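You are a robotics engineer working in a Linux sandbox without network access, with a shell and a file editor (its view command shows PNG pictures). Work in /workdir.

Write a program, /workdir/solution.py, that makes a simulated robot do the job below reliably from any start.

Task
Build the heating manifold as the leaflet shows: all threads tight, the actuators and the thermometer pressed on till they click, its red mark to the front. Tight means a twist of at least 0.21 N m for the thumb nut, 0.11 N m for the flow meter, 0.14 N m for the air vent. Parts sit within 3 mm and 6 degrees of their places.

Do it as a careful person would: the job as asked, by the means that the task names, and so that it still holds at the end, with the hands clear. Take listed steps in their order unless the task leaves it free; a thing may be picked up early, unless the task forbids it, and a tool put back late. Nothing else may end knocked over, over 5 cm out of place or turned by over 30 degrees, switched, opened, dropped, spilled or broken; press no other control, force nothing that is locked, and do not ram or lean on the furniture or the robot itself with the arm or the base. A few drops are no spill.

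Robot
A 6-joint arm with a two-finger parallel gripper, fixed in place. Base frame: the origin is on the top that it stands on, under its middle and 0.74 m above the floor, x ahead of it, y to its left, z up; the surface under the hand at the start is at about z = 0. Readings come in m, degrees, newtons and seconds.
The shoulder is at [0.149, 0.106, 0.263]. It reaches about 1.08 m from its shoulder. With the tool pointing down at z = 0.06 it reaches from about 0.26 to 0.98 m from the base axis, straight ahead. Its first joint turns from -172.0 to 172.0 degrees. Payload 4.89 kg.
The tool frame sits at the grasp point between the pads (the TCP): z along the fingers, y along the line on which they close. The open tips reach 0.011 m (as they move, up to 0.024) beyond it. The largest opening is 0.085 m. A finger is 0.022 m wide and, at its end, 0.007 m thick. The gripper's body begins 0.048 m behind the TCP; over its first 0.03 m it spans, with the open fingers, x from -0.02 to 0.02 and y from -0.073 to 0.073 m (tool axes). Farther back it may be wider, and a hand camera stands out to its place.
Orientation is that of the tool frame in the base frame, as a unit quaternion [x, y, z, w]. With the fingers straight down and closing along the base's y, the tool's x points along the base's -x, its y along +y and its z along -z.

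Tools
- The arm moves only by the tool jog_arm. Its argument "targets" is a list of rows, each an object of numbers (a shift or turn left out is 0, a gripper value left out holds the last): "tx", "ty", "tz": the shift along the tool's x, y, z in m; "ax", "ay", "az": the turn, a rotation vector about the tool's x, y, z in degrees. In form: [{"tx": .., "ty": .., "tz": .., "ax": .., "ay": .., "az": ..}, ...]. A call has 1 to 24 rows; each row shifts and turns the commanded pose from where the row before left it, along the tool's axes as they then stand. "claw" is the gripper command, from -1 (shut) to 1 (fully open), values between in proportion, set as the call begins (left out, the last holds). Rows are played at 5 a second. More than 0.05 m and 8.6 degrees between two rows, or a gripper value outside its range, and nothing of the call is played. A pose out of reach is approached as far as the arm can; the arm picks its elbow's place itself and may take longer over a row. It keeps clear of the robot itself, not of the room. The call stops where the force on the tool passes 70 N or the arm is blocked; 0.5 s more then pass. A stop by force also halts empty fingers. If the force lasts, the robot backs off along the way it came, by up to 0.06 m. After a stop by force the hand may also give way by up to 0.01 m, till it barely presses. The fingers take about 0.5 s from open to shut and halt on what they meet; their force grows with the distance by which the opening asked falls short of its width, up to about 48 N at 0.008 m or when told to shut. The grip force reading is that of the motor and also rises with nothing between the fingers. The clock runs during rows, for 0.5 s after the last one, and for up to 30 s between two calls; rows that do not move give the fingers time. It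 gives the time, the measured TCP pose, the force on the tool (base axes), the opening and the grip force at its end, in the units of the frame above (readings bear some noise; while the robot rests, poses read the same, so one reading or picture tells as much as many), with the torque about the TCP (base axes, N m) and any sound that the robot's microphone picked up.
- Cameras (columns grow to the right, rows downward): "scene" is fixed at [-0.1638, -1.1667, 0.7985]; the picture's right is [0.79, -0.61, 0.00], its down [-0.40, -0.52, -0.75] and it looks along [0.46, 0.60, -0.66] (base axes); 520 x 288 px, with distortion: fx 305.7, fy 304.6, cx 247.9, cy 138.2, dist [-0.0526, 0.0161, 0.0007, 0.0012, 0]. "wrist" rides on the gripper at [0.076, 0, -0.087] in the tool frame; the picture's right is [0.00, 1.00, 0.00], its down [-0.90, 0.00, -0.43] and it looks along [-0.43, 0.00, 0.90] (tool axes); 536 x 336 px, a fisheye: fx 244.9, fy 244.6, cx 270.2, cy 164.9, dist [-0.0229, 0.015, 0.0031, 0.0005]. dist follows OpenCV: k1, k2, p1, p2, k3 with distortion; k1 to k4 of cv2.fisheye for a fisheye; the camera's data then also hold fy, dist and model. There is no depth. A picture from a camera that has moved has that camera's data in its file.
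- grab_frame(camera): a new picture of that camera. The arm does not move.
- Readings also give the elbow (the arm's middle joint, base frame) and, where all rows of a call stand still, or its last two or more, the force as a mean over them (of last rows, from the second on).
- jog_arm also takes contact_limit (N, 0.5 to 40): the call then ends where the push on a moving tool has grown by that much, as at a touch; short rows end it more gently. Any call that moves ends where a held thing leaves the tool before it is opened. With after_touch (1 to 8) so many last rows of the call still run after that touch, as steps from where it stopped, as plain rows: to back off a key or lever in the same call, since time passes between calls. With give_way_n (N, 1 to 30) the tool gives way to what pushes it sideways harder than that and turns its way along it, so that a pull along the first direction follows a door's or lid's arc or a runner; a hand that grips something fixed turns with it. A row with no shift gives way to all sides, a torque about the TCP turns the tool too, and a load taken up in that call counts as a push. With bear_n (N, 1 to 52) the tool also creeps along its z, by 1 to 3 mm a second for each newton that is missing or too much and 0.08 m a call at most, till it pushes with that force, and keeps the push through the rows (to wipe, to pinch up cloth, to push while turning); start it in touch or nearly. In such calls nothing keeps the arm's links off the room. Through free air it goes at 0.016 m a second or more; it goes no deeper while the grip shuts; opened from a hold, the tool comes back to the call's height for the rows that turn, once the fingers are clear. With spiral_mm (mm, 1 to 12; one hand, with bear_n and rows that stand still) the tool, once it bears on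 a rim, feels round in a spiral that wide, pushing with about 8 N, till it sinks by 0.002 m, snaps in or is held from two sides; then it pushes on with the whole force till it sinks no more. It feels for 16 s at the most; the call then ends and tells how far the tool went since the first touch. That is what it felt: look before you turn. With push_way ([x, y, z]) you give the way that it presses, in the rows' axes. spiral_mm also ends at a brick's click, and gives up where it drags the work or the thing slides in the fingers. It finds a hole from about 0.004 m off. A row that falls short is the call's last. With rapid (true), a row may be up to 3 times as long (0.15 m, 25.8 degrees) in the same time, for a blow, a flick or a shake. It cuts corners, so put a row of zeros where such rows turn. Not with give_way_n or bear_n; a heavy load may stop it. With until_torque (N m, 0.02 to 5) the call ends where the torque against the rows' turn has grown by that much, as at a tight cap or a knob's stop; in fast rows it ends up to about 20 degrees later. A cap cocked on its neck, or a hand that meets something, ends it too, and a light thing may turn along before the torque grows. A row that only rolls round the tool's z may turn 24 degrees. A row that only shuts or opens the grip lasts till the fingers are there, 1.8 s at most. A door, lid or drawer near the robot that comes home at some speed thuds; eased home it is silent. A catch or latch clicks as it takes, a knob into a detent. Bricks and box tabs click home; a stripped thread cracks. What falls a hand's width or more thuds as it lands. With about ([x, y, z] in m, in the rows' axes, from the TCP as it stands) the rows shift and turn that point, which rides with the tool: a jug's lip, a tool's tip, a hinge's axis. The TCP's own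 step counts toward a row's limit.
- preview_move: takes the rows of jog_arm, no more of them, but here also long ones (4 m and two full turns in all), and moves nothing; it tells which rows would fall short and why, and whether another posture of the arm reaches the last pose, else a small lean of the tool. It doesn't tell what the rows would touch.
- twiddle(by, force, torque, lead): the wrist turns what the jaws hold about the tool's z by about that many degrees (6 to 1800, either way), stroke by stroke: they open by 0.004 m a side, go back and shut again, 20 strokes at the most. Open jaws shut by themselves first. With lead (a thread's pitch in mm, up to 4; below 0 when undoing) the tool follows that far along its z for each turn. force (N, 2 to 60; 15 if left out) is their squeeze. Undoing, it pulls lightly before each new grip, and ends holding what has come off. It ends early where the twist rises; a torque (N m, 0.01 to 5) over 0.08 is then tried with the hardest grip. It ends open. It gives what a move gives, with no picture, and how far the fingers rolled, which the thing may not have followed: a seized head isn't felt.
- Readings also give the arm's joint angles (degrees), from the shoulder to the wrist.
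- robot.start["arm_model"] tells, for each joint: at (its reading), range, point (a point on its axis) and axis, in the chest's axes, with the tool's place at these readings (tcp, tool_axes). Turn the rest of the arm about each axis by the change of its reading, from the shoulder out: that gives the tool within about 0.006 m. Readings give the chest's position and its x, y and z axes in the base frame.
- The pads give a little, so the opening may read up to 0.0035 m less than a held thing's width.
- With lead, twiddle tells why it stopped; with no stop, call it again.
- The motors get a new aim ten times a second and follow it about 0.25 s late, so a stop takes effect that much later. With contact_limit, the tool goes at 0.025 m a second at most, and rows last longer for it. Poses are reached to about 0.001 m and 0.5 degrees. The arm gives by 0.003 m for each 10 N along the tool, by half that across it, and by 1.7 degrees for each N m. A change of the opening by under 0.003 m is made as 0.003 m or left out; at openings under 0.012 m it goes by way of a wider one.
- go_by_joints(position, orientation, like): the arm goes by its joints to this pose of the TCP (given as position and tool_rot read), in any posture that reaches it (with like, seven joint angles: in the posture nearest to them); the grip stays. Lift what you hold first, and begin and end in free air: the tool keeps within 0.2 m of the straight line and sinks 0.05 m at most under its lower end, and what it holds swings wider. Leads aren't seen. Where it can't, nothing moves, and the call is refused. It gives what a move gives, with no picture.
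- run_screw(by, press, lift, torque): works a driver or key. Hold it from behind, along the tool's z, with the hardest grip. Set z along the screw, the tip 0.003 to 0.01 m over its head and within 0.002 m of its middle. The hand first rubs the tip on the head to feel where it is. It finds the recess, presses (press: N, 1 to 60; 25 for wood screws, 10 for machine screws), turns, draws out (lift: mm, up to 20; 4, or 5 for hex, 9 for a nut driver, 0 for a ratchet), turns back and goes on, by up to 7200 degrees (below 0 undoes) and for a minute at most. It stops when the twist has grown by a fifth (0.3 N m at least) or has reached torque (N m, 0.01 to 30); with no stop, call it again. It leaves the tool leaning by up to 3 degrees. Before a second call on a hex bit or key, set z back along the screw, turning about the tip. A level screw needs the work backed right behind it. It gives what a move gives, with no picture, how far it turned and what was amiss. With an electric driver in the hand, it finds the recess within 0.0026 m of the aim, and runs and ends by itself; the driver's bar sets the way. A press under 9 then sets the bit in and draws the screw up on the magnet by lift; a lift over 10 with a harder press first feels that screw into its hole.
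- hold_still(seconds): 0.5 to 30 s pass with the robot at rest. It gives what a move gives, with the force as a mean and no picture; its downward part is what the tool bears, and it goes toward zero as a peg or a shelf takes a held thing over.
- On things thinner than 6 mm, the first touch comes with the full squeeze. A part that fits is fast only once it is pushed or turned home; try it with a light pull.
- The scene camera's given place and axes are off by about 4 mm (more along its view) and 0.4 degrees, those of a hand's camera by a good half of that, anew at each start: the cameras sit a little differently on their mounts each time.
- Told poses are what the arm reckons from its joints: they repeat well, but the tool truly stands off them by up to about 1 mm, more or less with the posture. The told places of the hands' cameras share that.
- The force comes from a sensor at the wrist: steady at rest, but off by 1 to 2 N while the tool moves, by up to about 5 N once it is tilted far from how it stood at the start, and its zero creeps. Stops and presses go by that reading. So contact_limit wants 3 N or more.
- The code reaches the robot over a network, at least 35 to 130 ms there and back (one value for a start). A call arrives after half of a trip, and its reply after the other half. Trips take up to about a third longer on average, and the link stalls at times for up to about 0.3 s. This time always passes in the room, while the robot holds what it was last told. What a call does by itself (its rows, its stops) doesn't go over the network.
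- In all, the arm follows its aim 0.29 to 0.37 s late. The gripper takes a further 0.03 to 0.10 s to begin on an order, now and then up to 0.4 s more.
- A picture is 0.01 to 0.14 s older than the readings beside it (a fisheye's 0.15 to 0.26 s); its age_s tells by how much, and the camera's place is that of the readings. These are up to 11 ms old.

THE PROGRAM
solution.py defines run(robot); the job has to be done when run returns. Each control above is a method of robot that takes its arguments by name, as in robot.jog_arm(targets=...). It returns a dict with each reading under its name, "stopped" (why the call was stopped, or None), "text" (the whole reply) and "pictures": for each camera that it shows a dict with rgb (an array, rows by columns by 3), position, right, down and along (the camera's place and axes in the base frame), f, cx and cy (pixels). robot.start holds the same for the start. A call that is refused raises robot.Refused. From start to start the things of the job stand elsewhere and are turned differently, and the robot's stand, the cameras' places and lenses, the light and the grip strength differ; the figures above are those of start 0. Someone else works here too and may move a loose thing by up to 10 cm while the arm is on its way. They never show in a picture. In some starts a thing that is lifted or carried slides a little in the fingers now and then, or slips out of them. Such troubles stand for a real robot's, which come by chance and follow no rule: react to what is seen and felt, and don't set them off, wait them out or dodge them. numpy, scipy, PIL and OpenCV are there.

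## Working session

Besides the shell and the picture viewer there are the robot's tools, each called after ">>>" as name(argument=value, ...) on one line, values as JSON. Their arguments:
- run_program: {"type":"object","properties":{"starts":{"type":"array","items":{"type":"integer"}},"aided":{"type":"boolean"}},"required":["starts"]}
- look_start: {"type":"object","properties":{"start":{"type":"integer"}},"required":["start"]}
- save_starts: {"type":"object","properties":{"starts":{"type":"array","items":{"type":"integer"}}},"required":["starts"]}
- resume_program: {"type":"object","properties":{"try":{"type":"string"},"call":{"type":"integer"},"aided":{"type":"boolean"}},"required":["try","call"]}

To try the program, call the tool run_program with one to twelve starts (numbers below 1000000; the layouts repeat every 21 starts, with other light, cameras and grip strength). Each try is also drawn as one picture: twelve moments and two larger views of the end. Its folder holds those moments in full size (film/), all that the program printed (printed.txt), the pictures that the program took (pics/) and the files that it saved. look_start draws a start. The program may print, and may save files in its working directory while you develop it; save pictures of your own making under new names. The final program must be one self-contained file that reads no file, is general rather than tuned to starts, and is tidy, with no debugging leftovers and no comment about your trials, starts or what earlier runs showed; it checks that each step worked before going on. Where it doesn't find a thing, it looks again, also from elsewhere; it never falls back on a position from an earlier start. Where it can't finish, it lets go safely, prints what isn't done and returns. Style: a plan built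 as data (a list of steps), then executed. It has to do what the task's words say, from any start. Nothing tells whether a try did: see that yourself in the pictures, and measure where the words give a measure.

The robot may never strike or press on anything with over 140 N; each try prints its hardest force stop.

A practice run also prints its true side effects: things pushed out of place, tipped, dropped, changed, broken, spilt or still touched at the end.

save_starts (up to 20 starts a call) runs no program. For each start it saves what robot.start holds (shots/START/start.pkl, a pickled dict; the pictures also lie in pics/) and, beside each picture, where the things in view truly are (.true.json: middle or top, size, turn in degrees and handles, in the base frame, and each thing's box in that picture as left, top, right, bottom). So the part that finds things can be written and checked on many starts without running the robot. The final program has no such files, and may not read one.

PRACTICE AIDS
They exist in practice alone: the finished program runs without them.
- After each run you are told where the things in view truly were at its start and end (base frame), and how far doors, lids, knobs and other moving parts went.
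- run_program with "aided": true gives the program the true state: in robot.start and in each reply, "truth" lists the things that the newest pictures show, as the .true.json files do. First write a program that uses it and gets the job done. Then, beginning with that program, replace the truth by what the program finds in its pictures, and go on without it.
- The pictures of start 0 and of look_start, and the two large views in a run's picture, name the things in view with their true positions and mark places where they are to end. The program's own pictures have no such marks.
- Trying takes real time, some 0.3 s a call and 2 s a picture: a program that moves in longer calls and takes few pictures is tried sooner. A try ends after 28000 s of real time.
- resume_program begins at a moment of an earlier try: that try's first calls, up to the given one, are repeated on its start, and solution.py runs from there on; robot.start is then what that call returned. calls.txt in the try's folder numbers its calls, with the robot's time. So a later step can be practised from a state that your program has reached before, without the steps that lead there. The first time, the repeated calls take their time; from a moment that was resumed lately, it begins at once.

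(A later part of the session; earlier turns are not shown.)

```bash
cd /workdir && wc -l src/* dev/* && cat dev/mk.sh && cat src/00_head.py src/10_geometry.py src/20_models.py src/25_plan.py
```

```text
     11 src/00_head.py
    221 src/10_geometry.py
    102 src/20_models.py
     24 src/25_plan.py
    319 src/30_vision.py
    150 src/35_bench.py
    135 src/40_arm.py
    149 src/50_planning.py
     40 dev/ba.py
     56 dev/base.py
      3 dev/cal.pkl
     11 dev/cal.py
     32 dev/cam.py
  15747 dev/cams004.pkl
     26 dev/data.py
     15 dev/e1.py
     33 dev/e2.py
     31 dev/e3.py
     13 dev/e4.py
     25 dev/e5.py
     21 dev/e6.py
     39 dev/e7.py
     28 dev/e8.py
      6 dev/f1.py
     36 dev/fit1.py
     25 dev/fit2.py
     16 dev/fit3.py
     14 dev/leaf.py
     54 dev/lib.py
     18 dev/meas.py
      2 dev/mk.sh
     17 dev/prev.py
      6 dev/sheet.py
      9 dev/show.py
      3 dev/sv.py
     17 dev/t1.py
     16 dev/t2.py
      9 dev/t3.py
     10 dev/t4.py
     11 dev/t5.py
     10 dev/t6.py
     13 dev/t7.py
     26 dev/t8.py
  17549 total
#!/bin/sh
cd /workdir; for f in src/*.py "$@"; do cat $f; printf '\n\n'; done > solution.py
"""Builds the heating manifold as its leaflet shows."""
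import copy
import functools
import itertools
import math
from collections import Counter, namedtuple

import cv2
import numpy as np
from scipy.spatial.transform import Rotation

# ---------------------------------------------------------------- geometry
# Lengths are in mm and angles in degrees. A pose is a 4 x 4 matrix.

X, Y, Z = np.eye(3)
RED, BLUE, BRASS, GREY, ANY, WOOD = range(6)


def unit(v):
    return v / np.maximum(np.linalg.norm(v, axis=-1, keepdims=True), 1e-9)


def wrap(angle):
    return (angle + 180.0) % 360.0 - 180.0


def turn(vector):
    """Rotation matrix of a rotation vector."""
    return cv2.Rodrigues(np.radians(np.asarray(vector, float)))[0]


def turn_of(R):
    return Rotation.from_matrix(R).as_rotvec(degrees=True)


def angle_between(a, b):
    return math.degrees(math.acos(np.clip(unit(a) @ unit(b), -1, 1)))


def swing(a, b):
    """The least rotation that takes direction a to direction b."""
    axis = np.cross(a, b)
    if np.linalg.norm(axis) < 1e-9:
        axis = np.cross(a, X if abs(unit(a)[0]) < 0.9 else Y)
    return turn(unit(axis) * angle_between(a, b))


def heading(v):
    return math.degrees(math.atan2(v[1], v[0]))


def pose(p=(0, 0, 0), R=None):
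    T = np.eye(4)
    T[:3, 3] = p
    if R is not None:
        T[:3, :3] = R
    return T


def flat(x, y, z, yaw=0.0):
    return pose((x, y, z), turn(Z * yaw))


def inverse(T):
    return pose(-T[:3, :3].T @ T[:3, 3], T[:3, :3].T)


def apply(T, points):
    return np.asarray(points, float) @ T[:3, :3].T + T[:3, 3]


def shifted(T, shift):
    return pose(T[:3, 3] + shift, T[:3, :3])


def nudged(T, step):
    """T after a shift and a turn about its own origin, both in the outer frame's axes."""
    return pose(T[:3, 3] + step[:3], turn(step[3:6]) @ T[:3, :3])


def spread(a, b, gap):
    """Evenly spaced values strictly between a and b."""
    n = max(1, round(abs(b - a) / gap))
    return a + (np.arange(n) + 0.5) * (b - a) / n


def slab(origin, rays, low, high):
    """Where rays enter and leave the layer low..high of one coordinate."""
    rays = np.where(np.abs(rays) < 1e-9, 1e-9, rays)
    a, b = (low - origin) / rays, (high - origin) / rays
    return np.minimum(a, b), np.maximum(a, b)


class Block:
    """A box. With drawn=False it hides and blocks things but lends no edges to a fit."""

    def __init__(self, xs, ys, zs, paint=ANY, drawn=True, at=None):
        self.low = np.array([min(xs), min(ys), min(zs)], float)
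        self.high = np.array([max(xs), max(ys), max(zs)], float)
        self.paint, self.drawn = paint, drawn
        self.at = np.eye(4) if at is None else at

    def distance(self, points):
        out = np.maximum(self.low - points, points - self.high)
        return np.linalg.norm(np.maximum(out, 0), axis=-1) + np.minimum(out.max(-1), 0)

    def entry(self, eye, rays, shrink):
        shrink = np.minimum(shrink, (self.high - self.low) / 2)
        near, far = slab(eye, rays, self.low + shrink, self.high - shrink)
        near, far = near.max(-1), far.min(-1)
        return np.where((near < far) & (far > 0), near, np.inf)

    def edges(self, eye, gap):
        points, tangents = [], []
        for k in range(3):
            if self.high[k] - self.low[k] < 2:
                continue
            along = spread(self.low[k] + 0.7, self.high[k] - 0.7, gap)
            i, j = (k + 1) % 3, (k + 2) % 3
            for a in {self.low[i], self.high[i]}:
                for b in {self.low[j], self.high[j]}:
                    line = np.empty((len(along), 3))
                    line[:, k], line[:, i], line[:, j] = along, a, b
                    points.append(line)
                    tangents.append(np.tile(np.eye(3)[k], (len(along), 1)))
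        return np.vstack(points), np.vstack(tangents)

    def skin(self, gap):
        ticks = [np.linspace(a, b, max(2, math.ceil((b - a) / gap) + 1)) for a, b in zip(self.low, self.high)]
        grid = np.stack(np.meshgrid(*ticks), -1).reshape(-1, 3)
        return grid[self.distance(grid) > -1e-6]


class Round:
    """A cylinder or tube along z. rims tells which of its two ends show as edges."""

    def __init__(self, radius, zs, paint=ANY, bore=0.0, rims=(True, True), drawn=True, at=None):
        self.radius, self.bore, self.zs = radius, bore, zs
        self.low, self.high = np.array([-radius, -radius, zs[0]]), np.array([radius, radius, zs[1]])
        self.paint, self.rims, self.drawn = paint, rims, drawn
        self.at = np.eye(4) if at is None else at

    def distance(self, points):
        side = np.hypot(points[..., 0], points[..., 1]) - self.radius
        end = np.maximum(self.zs[0] - points[..., 2], points[..., 2] - self.zs[1])
        return np.hypot(np.maximum(side, 0), np.maximum(end, 0)) + np.minimum(np.maximum(side, end), 0)

    def entry(self, eye, rays, shrink):
        a = rays[:, 0] ** 2 + rays[:, 1] ** 2 + 1e-12
        middle = -(rays[:, :2] @ eye[:2]) / a
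        miss = eye[:2] @ eye[:2] - a * middle ** 2
        near, far = slab(eye[2], rays[:, 2], self.zs[0] + shrink, self.zs[1] - shrink)
        half = np.sqrt(np.maximum((self.radius - shrink) ** 2 - miss, 0) / a)
        near, far = np.maximum(near, middle - half), np.minimum(far, middle + half)
        if self.bore and shrink >= 0:
            half = np.sqrt(np.maximum((self.bore + shrink) ** 2 - miss, 0) / a)
            near = np.where(np.abs(near - middle) < half, middle + half, near)
        return np.where((near < far) & (far > 0), near, np.inf)

    def edges(self, eye, gap):
        points, tangents = [np.empty((0, 3))], [np.empty((0, 3))]
        for z, shows in zip(self.zs, self.rims):
            for radius in (self.radius, self.bore):
                if shows and radius:
                    a = spread(0, 2 * np.pi, min(gap / radius, 0.4))
                    points.append(np.c_[radius * np.cos(a), radius * np.sin(a), np.full(len(a), z)])
                    tangents.append(np.c_[-np.sin(a), np.cos(a), 0 * a])
        off = math.hypot(eye[0], eye[1])
        if off > self.radius + 1 and self.zs[1] - self.zs[0] > 2.5:
            zs = spread(*self.zs, gap)
            for side in (-1, 1):
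                a = math.atan2(eye[1], eye[0]) + side * math.acos(self.radius / off)
                points.append(np.c_[np.tile([self.radius * math.cos(a), self.radius * math.sin(a)], (len(zs), 1)), zs])
                tangents.append(np.tile(Z, (len(zs), 1)))
        return np.vstack(points), np.vstack(tangents)

    def skin(self, gap):
        a = spread(0, 2 * np.pi, min(gap / self.radius, 0.5))
        zs = np.linspace(*self.zs, max(2, math.ceil((self.zs[1] - self.zs[0]) / gap) + 1))
        return np.vstack([np.c_[self.radius * np.cos(a), self.radius * np.sin(a), np.full(len(a), z)] for z in zs])


def placed(solids, T, drawn=True):
    """Copies of the solids, carried along by T."""
    out = [copy.copy(solid) for solid in solids]
    for solid in out:
        solid.at, solid.drawn = T @ solid.at, solid.drawn and drawn
    return out


def skin_of(solids, gap):
    return np.vstack([apply(solid.at, solid.skin(gap)) for solid in solids])


def first_hit(solids, eye, rays, shrink=0.0):
    """For each ray, how far off the first solid is and its index (-1 for none)."""
    depth, index = np.full(len(rays), np.inf), np.full(len(rays), -1)
    for k, solid in enumerate(solids):
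        R = solid.at[:3, :3]
        t = solid.entry((eye - solid.at[:3, 3]) @ R, rays @ R, shrink)
        index[t < depth] = k
        depth = np.minimum(depth, t)
    return depth, index


class Crowd:
    """Many solids, with quick ways to single out those that matter."""

    def __init__(self, solids):
        self.solids = list(solids)
        middles = np.array([apply(solid.at, (solid.low + solid.high) / 2) for solid in self.solids])
        halves = np.array([np.abs(solid.at[:3, :3]) @ (solid.high - solid.low) / 2 for solid in self.solids])
        self.low, self.high = middles - halves, middles + halves

    def _gaps(self, low, high):
        """For each solid, a lower bound on its distance from a box."""
        return np.linalg.norm(np.maximum(np.maximum(self.low - high, low - self.high), 0), axis=-1)

    def in_line(self, eye, point, radius):
        """The solids that may show in front of or behind a ball."""
        line = point + np.arange(-np.linalg.norm(point - eye), 120, 20)[:, None, None] * unit(point - eye)
        return [self.solids[k] for k in np.flatnonzero(self._gaps(line, line).min(0) < radius + 10)]

    def clearance(self, points, enough):
        """The least distance between the points and the solids, up to enough."""
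        gaps = self._gaps(points.min(0), points.max(0))
        for k in np.argsort(gaps):
            if gaps[k] > max(enough, 0):
                break
            solid = self.solids[k]
            enough = min(enough, solid.distance((points - solid.at[:3, 3]) @ solid.at[:3, :3]).min())
        return enough
# ---------------------------------------------------------------- the things
# The kit's frame lies on the table under the plate's middle, x to the back, y to the left.

def tip_reach(opening):
    """How far the finger tips reach beyond the TCP."""
    return math.sqrt(57.5 ** 2 - (opening / 2 - 5.5) ** 2) - 32.7


def hand_solids(opening, with_camera=True):
    """The hand in the tool frame."""
    y, tip = opening / 2, tip_reach(opening)
    solids = [Block((-20, 20), (-38, 38), (-80, -48))]
    for s in (-1, 1):
        solids += [Block((-11, 11), (s * y, s * (y + 7.5)), (tip - 38, tip)),
                   Block((-8, 8), (s * y, s * (y + 14)), (tip - 38, tip - 17)),
                   Block((-19, 19), (s * y, s * (y + 16)), (-50, tip - 38)),
                   Block((-14, 14), (s * y, s * (y + 32)), (tip - 60, tip - 42)),
                   Block((-19, 19), (s * 20, s * max(66, y + 32)), (-92, tip - 58))]
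    if with_camera:
        solids += [Round(40, (-290, -78)), Block((62, 100), (-20, 20), (-120, -80)), Block((-58, -35), (-22, 22), (-128, -82))]
    return solids


BOARD_TOP, CRADLE_TOP, BAR_HEIGHT = 12.0, 35.0, 36.0
TABLE = Block((-430, 362), (-610, 630), (-30, 0))
BOARD = Block((-168, 168), (-430, 448), (0, BOARD_TOP))
RACK = Block((-150, 150), (-209.5, -181.5), (BOARD_TOP, 27), WOOD)
LEAFLET = Block((0, 130), (-200, 225), (0, 315), at=pose((175, 0, 0), turn(Y * 30)))
CRADLES = [Block((x - 12, x + 12), (y - 27, y + 27), (BOARD_TOP, 47), WOOD) for x in (-107, 121) for y in (244.5, 324.5)]
ROBOT_STAND = [Block((-100, 152), (-219, 132), (64, 102)), Round(105, (0, 64)), Round(30, (100, 900), at=pose((-60, -180, 0)))]


def plate_solids():
    solids = [Block((-94.5, 94.5), (-150, 150), (BOARD_TOP, 16), GREY)]
    for e, paint in ((-1, BLUE), (1, RED)):
        solids += [Block((e * 77, e * 91.3), (-30, 30), (16, 16.01), paint),
                   Block((-71.8, 71.8), (e * 103.2, e * 144.8), (16, 41.2), GREY),
                   Block((-26, 26), (e * 103.2, e * 127), (41.2, 61.3), GREY),
                   Round(3.9, (61.3, 97), GREY, at=pose((0, e * 115, 0)))]
        for f in (-1, 1):
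            solids += [Block((e * 63.8, e * 72.1), (f * 103.2, f * 127), (41.2, 52.6), paint),
                       Block((e * 24, e * 31.4), (f * 136.4, f * 145), (41.2, 51), paint),
                       Block((e * 58.5, e * 66), (f * 136.4, f * 145), (41.2, 51), paint)]
    return solids


def bar_solids(paint, first_port, other_ports):
    """A bar lies along x with its union toward +x."""
    lengthwise = pose((0, 0, 18), turn(Y * 90))
    solids = [Block((-135, 135), (-18, 18), (3, 33)), Block((-135, 135), (-15, 15), (0, BAR_HEIGHT), GREY),
              Block((-86.5, 86.5), (-18.05, 18.05), (14.1, 21.9), paint),
              Round(14, (135, 161), BRASS, drawn=False, at=lengthwise), Round(12, (-141, -135), BRASS, drawn=False, at=lengthwise)]
    solids += [Block((e * 99, e * 102), (-15.05, 15.05), (30, BAR_HEIGHT + 0.05), paint) for e in (-1, 1)]
    for x in (75, 25, -25, -75):
        solids += placed(first_port if x == 75 else other_ports, pose((x, 0, BAR_HEIGHT)))
        solids += [Round(9, (-18, 0), BRASS, drawn=False, at=pose((x, 0, 0)))]
    return solids


class Kind:
    """A sort of part, in a frame at the middle of its foot.

    The fingers close along its y, on the stretch hold = (width, from z, to z). symmetry is the least
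    turn about z that leaves it alike (0: any); a reversible part is the same upside down. marks are
    regions whose colour tells which way round it lies."""

    def __init__(self, name, solids, paint, hold, symmetry=0, reversible=False, in_rack=None, marks=()):
        self.name, self.solids, self.paint, self.hold = name, solids, paint, hold
        self.symmetry, self.reversible, self.in_rack = symmetry, reversible, in_rack
        self.skin = skin_of(solids, 5)
        low, high = self.skin.min(0), self.skin.max(0)
        self.long = high[0] - low[0] > 100
        self.middle = np.array([0, 0, (max(low[2], 0) + high[2]) / 2])
        self.radius = np.linalg.norm(self.skin - self.middle, axis=1).max()
        self.halo = Block(*zip(low - 4, high + 4)).skin(np.prod(high - low + 8) ** (1 / 3) / 10)
        self.probes = np.vstack([self.halo] + [apply(s.at, (s.low + s.high) / 4 + s.skin(12) / 2) for s in solids if s.paint in (RED, BLUE)]
                                + [mark.skin(3) for mark in marks])
        self.paints = np.array([solid.paint for solid in solids] + [paint])


PLATE = Kind("base plate", plate_solids(), GREY, None, symmetry=360)
BOSS = [Round(11.1, (0, 10), BRASS, bore=8.8)]
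VALVE = [Round(14.3, (0, 10), BRASS), Round(12.2, (10, 12), BRASS, rims=(False, True)), Round(1.5, (12, 15), GREY, drawn=False)]
UNION = [Block((146, 158), (-7, 7), (14, 24))]
FLOW_BAR = Kind("flow bar", bar_solids(RED, [Round(8.9, (0, 15.7), BRASS, bore=5.5)], BOSS), GREY, (36, 13, 33), symmetry=360, marks=UNION)
RETURN_BAR = Kind("return bar", bar_solids(BLUE, BOSS, VALVE), GREY, (36, 13, 33), symmetry=360, marks=UNION)
BARS = (FLOW_BAR, RETURN_BAR)
STRAP = Kind("clamp strap", [Block((-67, 67), (-12, 12), (12.5, 12.5), GREY), Round(4.1, (12.5, 12.51), GREY, rims=(False, True)),
                             Block((-67, 67), (-12, 12), (8, 12.4), GREY, drawn=False)]
             + [Block((e * 64, e * 67), (-12, 12), (0, 8), drawn=False) for e in (-1, 1)], GREY, (24, 3, 12.5), symmetry=180)
NUT = Kind("thumb nut", [Round(8, (0, 6), BRASS, bore=3.8), Round(14.9, (6, 16), BRASS, bore=3.8)], BRASS, (29.5, 6.5, 16))
METER = Kind("flow meter", [Round(8, (0, 8), BRASS, drawn=False), Round(10, (8, 15), BRASS, drawn=False), Round(10.7, (15, 32), GREY),
                            Round(7, (32, 52), GREY, rims=(False, False)), Round(7, (52, 61), rims=(False, True))], GREY, (21.4, 23, 32), in_rack=19)
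LOCK_RING = Kind("lock ring", [Round(15, (0, 22), RED, bore=12.3)], RED, (30, 7, 22), reversible=True)
VENT = Kind("air vent", [Round(8, (0, 8), BRASS), Round(10.3, (8, 16), BRASS, drawn=False), Round(15, (16, 47.6), BRASS),
                         Round(12.8, (47.6, 50), BRASS, rims=(False, True)), Round(4.3, (50, 58), GREY)], BRASS, (30, 31, 47.6), in_rack=19)
THERMOMETER = Kind("thermometer", [Round(5, (0, 14.5), BRASS), Round(20.2, (14.5, 25.5), rims=(True, False)),
                                   Round(19.5, (24, 25.7), GREY, rims=(False, True))], GREY, (40.4, 16, 25.7),
                   symmetry=360, in_rack=15)
ADAPTER = Kind("adapter ring", [Round(21.6, (0, 3), GREY, bore=14.9), Round(17.4, (3, 12), GREY, bore=14.9)], GREY, (34.8, 4.5, 12))
ACTUATOR = Kind("valve actuator", [Round(21.7, (0, 16), GREY), Round(21.7, (16, 43), GREY, rims=(False, False)),
                                   Round(19.2, (43, 47.4), GREY, rims=(False, True)), Round(8.6, (47.4, 50.6), BLUE)], GREY, (43.4, 26, 43))
# ---------------------------------------------------------------- the plan
# A step brings a part to its seat, given in the frame of its host. Coming down, the part meets what it
# goes over at the height entry above the seat and comes to a halt at halt; from there it may have to be
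# screwed or pressed home.

Step = namedtuple("Step", "kind host seat entry halt finish", defaults=(0, None))
Screw = namedtuple("Screw", "lead torque")
Press = namedtuple("Press", "forces")
CLICK = Press((32, 42, 52))
CIRCUITS = (25, -25, -75)

PLAN = [
    Step(FLOW_BAR, PLATE, flat(45, 0, 41.2, 90), entry=20),
    Step(RETURN_BAR, PLATE, flat(-45, 0, 41.2, 90), entry=20),
    *[Step(STRAP, PLATE, flat(0, y, 69.2), entry=22) for y in (115, -115)],
    *[Step(NUT, PLATE, flat(0, y, 82), entry=15, halt=7.5, finish=Screw(1.25, 0.36)) for y in (115, -115)],
    *[Step(METER, FLOW_BAR, flat(x, 0, 39), entry=7, halt=6, finish=Screw(2, 0.24)) for x in CIRCUITS],
    *[Step(LOCK_RING, FLOW_BAR, flat(x, 0, 36), entry=65) for x in CIRCUITS],
    Step(VENT, RETURN_BAR, flat(75, 0, 39), entry=7, halt=6, finish=Screw(2, 0.28)),
    Step(THERMOMETER, FLOW_BAR, flat(75, 0, 39.7, 90), entry=12, halt=11, finish=CLICK),
    *[Step(ADAPTER, RETURN_BAR, flat(x, 0, 36), entry=15) for x in CIRCUITS],
    *[Step(ACTUATOR, RETURN_BAR, flat(x, 0, 40), entry=11, halt=2, finish=CLICK) for x in CIRCUITS],
]
PARTS = Counter(step.kind for step in PLAN)
```

```bash
cd /workdir && cat src/30_vision.py
```

```text
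# ---------------------------------------------------------------- seeing

class View:
    """A picture with its camera. mount corrects the camera's told place, in the camera's axes."""

    def __init__(self, picture, mount=None, tool=None, opening=None):
        self.rgb = picture["rgb"]
        u, _, v = np.linalg.svd(np.array([picture["right"], picture["down"], picture["along"]], float).T)
        self.told = pose(np.array(picture["position"]) * 1000, u @ v)
        self.focal = np.array([picture["f"], picture.get("fy", picture["f"])], float)
        self.centre = np.array([picture["cx"], picture["cy"]], float)
        self.lens = np.array(picture.get("dist", np.zeros(5)), float)
        self.fisheye = picture.get("model") == "fisheye"
        self.tool = tool
        self.remount(np.eye(4) if mount is None else mount)
        self.usable = self._usable(opening)
        r, g, b = cv2.split(self.rgb.astype(np.float32))
        self.tones = np.dstack([0.3 * r + 0.55 * g + 0.15 * b, 1.2 * (r - g), 1.5 * (g - b)])
        self.dimness = 10 + 0.3 * np.median(self.tones[self.usable > 0, 0])
        self.paints = self._paints(*(cv2.GaussianBlur(c, (0, 0), 0.6) for c in (r, g, b)))

    def remount(self, mount):
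        self.T = self.told @ mount
        self.eye = self.T[:3, 3]

    def _usable(self, opening):
        """Pixels that show the room, not the lens's rim or the hand."""
        mask = np.zeros(self.rgb.shape[:2], np.uint8)
        mask[3:-3, 3:-3] = 1
        if self.fisheye:
            v, u = np.indices(mask.shape)
            mask[np.hypot(u - self.centre[0], v - self.centre[1]) > 1.04 * self.focal[0]] = 0
        if opening is not None:
            mask[self.shadow(placed(hand_solids(opening, with_camera=False), self.tool))] = 0
        return mask

    def shadow(self, solids):
        """The pixels that some solids take up."""
        mask = np.zeros(self.rgb.shape[:2], np.uint8)
        for solid in solids:
            corners = self.project(apply(solid.at, solid.skin(max(12, np.max(solid.high - solid.low) / 8))))
            cv2.fillConvexPoly(mask, cv2.convexHull(np.round(corners).astype(np.int32)), 1)
        return cv2.dilate(mask, np.ones((5, 5), np.uint8)) > 0

    def _usual(self, image, share):
        """What an image of values from 0 to 1 mostly is around each pixel, but at least a share of what it is on wood."""
        wood = max(np.percentile(image[self.usable > 0], 70), 0.2)
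        coarse = np.where(self.usable > 0, image, wood)[2::4, 2::4]
        around = cv2.medianBlur(np.uint8(np.clip(coarse, 0, 1) * 255), 25).astype(np.float32) / 255
        return np.maximum(cv2.resize(around, image.shape[::-1]), share * wood)

    def _paints(self, r, g, b):
        """How surely each pixel is red, blue, brass or grey (white and black too), as against the wood around it."""
        warmth, light = (r - b) / (r + 12), r / 255
        wood = self._usual(warmth, 0.6)
        red = np.clip(((r - g) / (r + 12) - 0.6 * wood - 0.15) / 0.15, 0, 1)
        blue = np.clip(((b - r) / (b + 12) - 0.15) / 0.15, 0, 1)
        brass = np.clip(((g - b) / (g + 12) - 0.7 * wood - 0.11) / 0.12, 0, 1 - red)
        grey = np.maximum((0.85 - warmth / wood) / 0.35, (0.55 - light / self._usual(light, 0.2)) / 0.15)
        return np.dstack([red, blue, brass, np.clip(grey, 0, (1 - red - brass) * (1 - blue))]).astype(np.float32)

    def looks_on(self, block, frame):
        """The pixels whose rays meet the top of a block."""
        v, u = np.mgrid[2:self.rgb.shape[0]:4, 2:self.rgb.shape[1]:4]
        rays = self.rays(np.c_[u.ravel(), v.ravel()]) @ frame[:3, :3]
        hit = np.isfinite(block.entry(apply(inverse(frame), self.eye), rays, 10.0))
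        return cv2.resize(np.uint8(hit.reshape(u.shape)), self.rgb.shape[1::-1], interpolation=cv2.INTER_NEAREST)

    def project(self, points, T=None):
        T = self.T if T is None else T
        x, y, z = np.moveaxis((points - T[:3, 3]) @ T[:3, :3], -1, 0)
        k = self.lens
        if self.fisheye:
            r = np.hypot(x, y) + 1e-9
            a = np.minimum(np.arctan2(r, z), 1.5)
            a2 = a * a
            scale = a * (1 + a2 * (k[0] + a2 * (k[1] + a2 * (k[2] + a2 * k[3])))) / r
            u, v = x * scale, y * scale
        else:
            x, y = np.clip(x / np.maximum(z, 1), -2, 2), np.clip(y / np.maximum(z, 1), -2, 2)
            r2 = x * x + y * y
            scale = 1 + r2 * (k[0] + r2 * (k[1] + r2 * k[4]))
            u = x * scale + 2 * k[2] * x * y + k[3] * (r2 + 2 * x * x)
            v = y * scale + 2 * k[3] * x * y + k[2] * (r2 + 2 * y * y)
        return np.stack([u, v], -1) * self.focal + self.centre

    def rays(self, pixels):
        plain = ((np.asarray(pixels, float) - self.centre) / self.focal).reshape(-1, 1, 2)
        undo = cv2.fisheye.undistortPoints if self.fisheye else cv2.undistortPoints
        plain = undo(plain, np.eye(3), self.lens).reshape(-1, 2)
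        return unit(np.c_[plain, np.ones(len(plain))]) @ self.T[:3, :3].T

    def at_height(self, pixels, z):
        rays = self.rays(pixels)
        return self.eye + rays * (z - self.eye[2]) / rays[:, 2:]

    def sample(self, image, pixels):
        """The image's values at an array of pixel positions (0 outside)."""
        where = np.asarray(pixels, np.float32).reshape(-1, 2)
        count = len(where)
        where = np.vstack([where, np.zeros((-count % 512 or 512, 2), np.float32)]).reshape(-1, 512, 2)
        values = cv2.remap(image, where, None, cv2.INTER_LINEAR)
        return values.reshape(-1, *image.shape[2:])[:count].reshape(np.shape(pixels)[:-1] + image.shape[2:])

    def shows(self, points):
        return self.sample(self.usable, self.project(points)) > 0


class Outline:
    """The edges of a model that one view should show, and how strong the picture's edges are near them."""
    STEP = 0.5

    def __init__(self, view, solids, T, reach, gap, cover=()):
        self.view = view
        eye = apply(inverse(T), view.eye)
        points, tangents = [], []
        for solid in solids:
            if solid.drawn:
                p, t = solid.edges(apply(inverse(solid.at), eye), gap)
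                points.append(apply(solid.at, p))
                tangents.append(t @ solid.at[:3, :3].T)
        points, tangents = np.vstack(points), np.vstack(tangents)
        keep = np.flatnonzero(view.shows(apply(T, points)))
        rays, depth = unit(points[keep] - eye), np.linalg.norm(points[keep] - eye, axis=1)
        seen = first_hit(solids, eye, rays, 0.15)[0] > depth - 0.5
        seen &= first_hit(cover, view.eye, rays @ T[:3, :3].T, -1.0)[0] > depth - 4
        self.keep = keep = keep[seen]
        self.points = points[keep]
        self.pixels = view.project(apply(T, self.points))
        along = unit(view.project(apply(T, self.points + 0.1 * tangents[keep])) - self.pixels)
        self.normals = along[:, ::-1] * (1, -1)
        self.offsets = np.arange(-reach, reach + 0.01, self.STEP)
        across = np.arange(-reach - 0.5, reach + 0.51, self.STEP)
        grid = self.pixels[:, None] + across[:, None] * self.normals[:, None]
        tones = sum(view.sample(view.tones, grid + side * along[:, None]) for side in (-1, 0, 1)) / 3
        self.change = np.linalg.norm(tones[:, 2:] - tones[:, :-2], axis=-1) / (tones[:, 1:-1, 0] + view.dimness)
        self.change *= view.sample(view.usable, grid[:, 1:-1])

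    def misses(self, T, camera=None):
        """How far, across the edges, the model at T lies from where this outline was drawn."""
        return np.sum((self.view.project(apply(T, self.points), camera) - self.pixels) * self.normals, -1)

    def peaks(self):
        """The picture's edges on each normal: their offsets and weights (0 where there is none)."""
        before, here, after = self.change[:, :-2], self.change[:, 1:-1], self.change[:, 2:]
        bend = np.minimum(before - 2 * here + after, -1e-6)
        offsets = self.offsets[1:-1] + self.STEP * np.clip(0.5 * (before - after) / bend, -0.5, 0.5)
        return offsets, (here > before) * (here >= after) * here ** 2 / (here ** 2 + 0.05 ** 2)

    def matches(self, misses, width):
        """The edge that each point is drawn to from where it lies now, and the weight of that match."""
        offsets, weights = self.peaks()
        weights = weights * np.exp(-0.5 * ((offsets - misses[:, None]) / width) ** 2)
        rows, best = np.arange(len(weights)), weights.argmax(1)
        return offsets[rows, best], weights[rows, best]


def solve(outlines, misses_of, sigma, widths, start=None):
    """Finds the parameters that lay the outlines on the pictures' edges.

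    misses_of(x) gives each outline's misses; sigma is how far each parameter may be from start."""
    sigma = np.asarray(sigma, float)
    free = np.flatnonzero(sigma)
    start = np.zeros(len(sigma)) if start is None else start
    x, now = np.zeros(len(sigma)), np.concatenate(misses_of(np.zeros(len(sigma))))
    slopes = np.stack([(np.concatenate(misses_of(np.eye(len(sigma))[k] * 0.05)) - now) / 0.05 for k in free], 1)
    for width in widths:
        misses = misses_of(x)
        found = [outline.matches(m, width) for outline, m in zip(outlines, misses)]
        errors = np.concatenate([f[0] for f in found]) - np.concatenate(misses)
        weights = np.concatenate([f[1] for f in found])
        prior = sigma[free] ** -2.0
        normal = slopes.T @ (weights[:, None] * slopes) + np.diag(prior)
        x[free] += np.linalg.solve(normal, slopes.T @ (weights * errors) - prior * (x - start)[free])
    return x


def calibrate(views, T):
    """Fits the plate's place and the camera's true mount together, from views at several rolls."""
    mount = np.eye(4)
    for reach, widths in ((7, (4, 3, 2)), (3, (1.5, 1, 1)), (2, (0.8, 0.7, 0.6))):
        outlines = [Outline(view, PLATE.solids, T, reach, 3) for view in views]

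        def misses_of(x):
            return [outline.misses(nudged(T, x[:6]), view.T @ nudged(np.eye(4), x[6:12] + np.r_[x[12 + 3 * k:15 + 3 * k], 0, 0, 0]))
                    for k, (view, outline) in enumerate(zip(views, outlines))]

        told = np.r_[np.zeros(6), -mount[:3, 3], -turn_of(mount[:3, :3]), np.zeros(3 * len(views))]
        x = solve(outlines, misses_of, [5, 5, 0.1, 0, 0, 1] + [1, 1, 1, 0.1, 0.1, 0.1] + [0.08] * 3 * len(views), widths, told)
        T, mount = nudged(T, x[:6]), mount @ nudged(np.eye(4), x[6:12])
        for view in views:
            view.remount(mount)
    return T, mount


class Sighting:
    """Lays the model of one kind of part on some views, near a given place."""

    def __init__(self, views, kind, near, others, most=2):
        self.kind, self.gap = kind, 4 if kind.long else 2.5
        middle = apply(near, kind.middle)
        shares = {view: view.shows(apply(near, kind.halo[::7])).mean() for view in views}
        views = [view for view in views if shares[view] > 0.3]
        self.views = sorted(views, key=lambda view: np.sum((view.eye - middle) ** 2 * (2, 2, 1)) / shares[view] ** 3)[:most]
        self.covers = [others.in_line(view.eye, middle, kind.radius + 10) for view in self.views]

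    def _outlines(self, T, reach):
        return [Outline(view, self.kind.solids, T, reach, self.gap, cover) for view, cover in zip(self.views, self.covers)]

    def fit(self, T, sigma, reaches=(6, 2.5), axes=np.eye(3)):
        """The pose near T that suits the pictures' edges; sigma holds three shifts and three turns in the given axes."""
        middle, total = pose(self.kind.middle), np.zeros(6)
        for reach in reaches if self.views else ():
            def moved(x):
                return nudged(T @ middle, np.r_[axes @ x[:3], axes @ x[3:]]) @ inverse(middle)

            outlines = self._outlines(T, reach)
            x = solve(outlines, lambda x: [o.misses(moved(x)) for o in outlines], sigma, reach * np.array([0.55, 0.4, 0.3]), -total)
            T, total = moved(x), total + x
        return T

    def _colour_match(self, T, shifts):
        """For each shift of T: how well the part's colours fill its shape and end at its border."""
        right, judged = 0.0, 10.0
        points, middle = apply(T, self.kind.probes), apply(T, self.kind.middle)
        for view, cover in zip(self.views, self.covers):
            eye, rays = apply(inverse(T), view.eye), unit(points - view.eye)
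            depth, index = first_hit(self.kind.solids, eye, rays @ T[:3, :3], 0.8)
            around = first_hit(self.kind.solids, eye, rays @ T[:3, :3], -2.0)[1] < 0
            counts = (around | (index >= 0)) & (self.kind.paints[index] != ANY) & (first_hit(cover, view.eye, rays)[0] >= depth - 4)
            pixels = view.project(points[counts]) + (view.project(middle + shifts) - view.project(middle))[:, None]
            seen = view.sample(view.usable, pixels)
            match = seen * view.sample(view.paints, pixels)[:, np.arange(counts.sum()), self.kind.paints[index[counts]]]
            right = right + match @ ~around[counts]
            judged = judged + (0.2 + 0.8 * seen) @ ~around[counts] + match @ around[counts]
        return right / judged * np.ones(len(shifts))

    def align(self, T, reach, axes=(X, Y)):
        """The best colour match, and the pose for it, among shifts of T along two axes."""
        steps = np.linspace(-reach, reach, 9)
        shifts = (steps[:, None, None] * axes[0] + steps[:, None] * axes[1]).reshape(-1, 3)
        match = self._colour_match(T, shifts) - 1e-3 * np.linalg.norm(shifts, axis=1)
        return match.max(), shifted(T, shifts[match.argmax()])

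    def score(self, T):
        """How well the views bear the part out at T, from 0 to 1, by its colours and its edges."""
        edges = np.concatenate([[0.0] * 3] + [o.matches(np.zeros(len(o.points)), 0.7)[1] for o in self._outlines(T, 2)])
        return (self._colour_match(T, np.zeros((1, 3)))[0] + edges.mean()) / 2


def toward_mark(view, T):
    """The thermometer's pose, turned about its stem so that x points to the red mark; None if that doesn't show."""
    angles = np.arange(0.0, 360.0, 2.0)
    ring = np.c_[np.cos(np.radians(angles)), np.sin(np.radians(angles)), 0 * angles]
    points = apply(T, ring[:, None] * np.arange(8.0, 14.1)[:, None] + Z * THERMOMETER.hold[2])
    tones = view.sample(view.tones, view.project(points))
    red = np.mean(tones[..., 1] / (tones[..., 0] + view.dimness) * view.shows(points), axis=1)
    red = np.maximum(red - np.median(red), 0)
    apart = np.abs(wrap(angles - angles[:, None]))
    near = apart[np.argmax((apart < 11) @ red)] < 20
    if red[near].max() < 0.12:
        return None
    return T @ flat(0, 0, 0, heading(red[near] ** 2 @ ring[near]))


class Chart:
    """The colours that views agree on over a level of some frame, leaving out what known solids account for."""

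    def __init__(self, views, weights, frame, extent, height, cell):
        self.frame, self.height, self.cell = frame, height, cell
        self.xs, self.ys = np.meshgrid(np.arange(*extent[0], cell), np.arange(*extent[1], cell), indexing="ij")
        points = apply(frame, np.dstack([self.xs, self.ys, self.xs * 0 + height]))
        total, seen = 0.0, 0.01
        for view, weight in zip(views, weights):
            pixels = view.project(points).astype(np.float32)
            steep = unit(np.float32(view.eye - points))[..., 2:] ** 5
            weight = cv2.remap(weight, pixels, None, cv2.INTER_NEAREST) * steep
            total, seen = total + weight * cv2.remap(view.paints, pixels, None, cv2.INTER_LINEAR), seen + weight
        self.paints = total / seen

    def spots(self, paint):
        """Small patches of one colour, as rows of score, x, y, z and yaw."""
        near, wide = (cv2.GaussianBlur(self.paints[..., paint], (0, 0), size / self.cell) for size in (10, 25))
        scores = near - wide
        i, j = np.nonzero((scores > 0.1) & (scores >= cv2.dilate(scores, np.ones((5, 5)))))
        return np.c_[scores[i, j], self.xs[i, j], self.ys[i, j], i * 0 + self.height, i * 0]

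    def shapes(self, kind):
        """Places and turns where the colours suit a long part seen from above, as rows like those of spots."""
        top = kind.halo[kind.halo[:, 2] == kind.halo[:, 2].max()]
        probes = np.vstack([top * (0.93, 0.75, 1), top[::2] * (1.1, 1.3, 1)])
        index = first_hit(kind.solids, Z * 5000, unit(probes - Z * 5000))[1]
        groups = np.where(index < 0, -1, kind.paints[index])
        worth = [(-1 if g < 0 else 1 if g == kind.paint else 0.4) / np.sum(groups == g) for g in groups]
        pad, size = math.ceil(1.4 * kind.radius / self.cell), math.ceil(20 / self.cell)
        level = np.pad(self.paints, ((pad, pad), (pad, pad), (0, 1)))
        i, j = np.nonzero(cv2.blur(self.paints[..., kind.paint] + self.paints[..., BRASS], (size, size)) > 0.5)
        cells = np.ravel_multi_index((i, j, 0 * i), level.shape)[:, None]
        found = []
        for yaw in range(0, kind.symmetry, 6):
            di, dj = np.round(probes @ turn(Z * yaw)[:2].T / self.cell).astype(int).T + pad
            scores = level.take(cells + np.ravel_multi_index((di, dj, kind.paints[index]), level.shape)) @ np.float32(worth)
            found.append(np.c_[scores, self.xs[i, j], self.ys[i, j], i * 0 + self.height, i * 0 + yaw][scores > 0.2])
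        return np.vstack(found)

    def best(self, rows, count, length=25, width=25):
        """The poses of the best rows, no two within that length and width of each other."""
        places = []
        while len(rows) and len(places) < count:
            row = rows[rows[:, 0].argmax()]
            places.append(self.frame @ flat(*row[1:]))
            rows = rows[np.any(np.abs((rows[:, 1:3] - row[1:3]) @ turn(Z * row[4])[:2, :2]) > (length, width), axis=1)]
        return places


def unexplained(view, solids, within=1):
    """For each colour, the pixels where it can't be owed to one of the solids."""
    free = view.usable * within * ~view.shadow([solid for solid in solids if solid.paint == ANY])
    return np.dstack([free * ~view.shadow([s for s in solids if s.paint == paint]) for paint in range(ANY)]).astype(np.float32)
```

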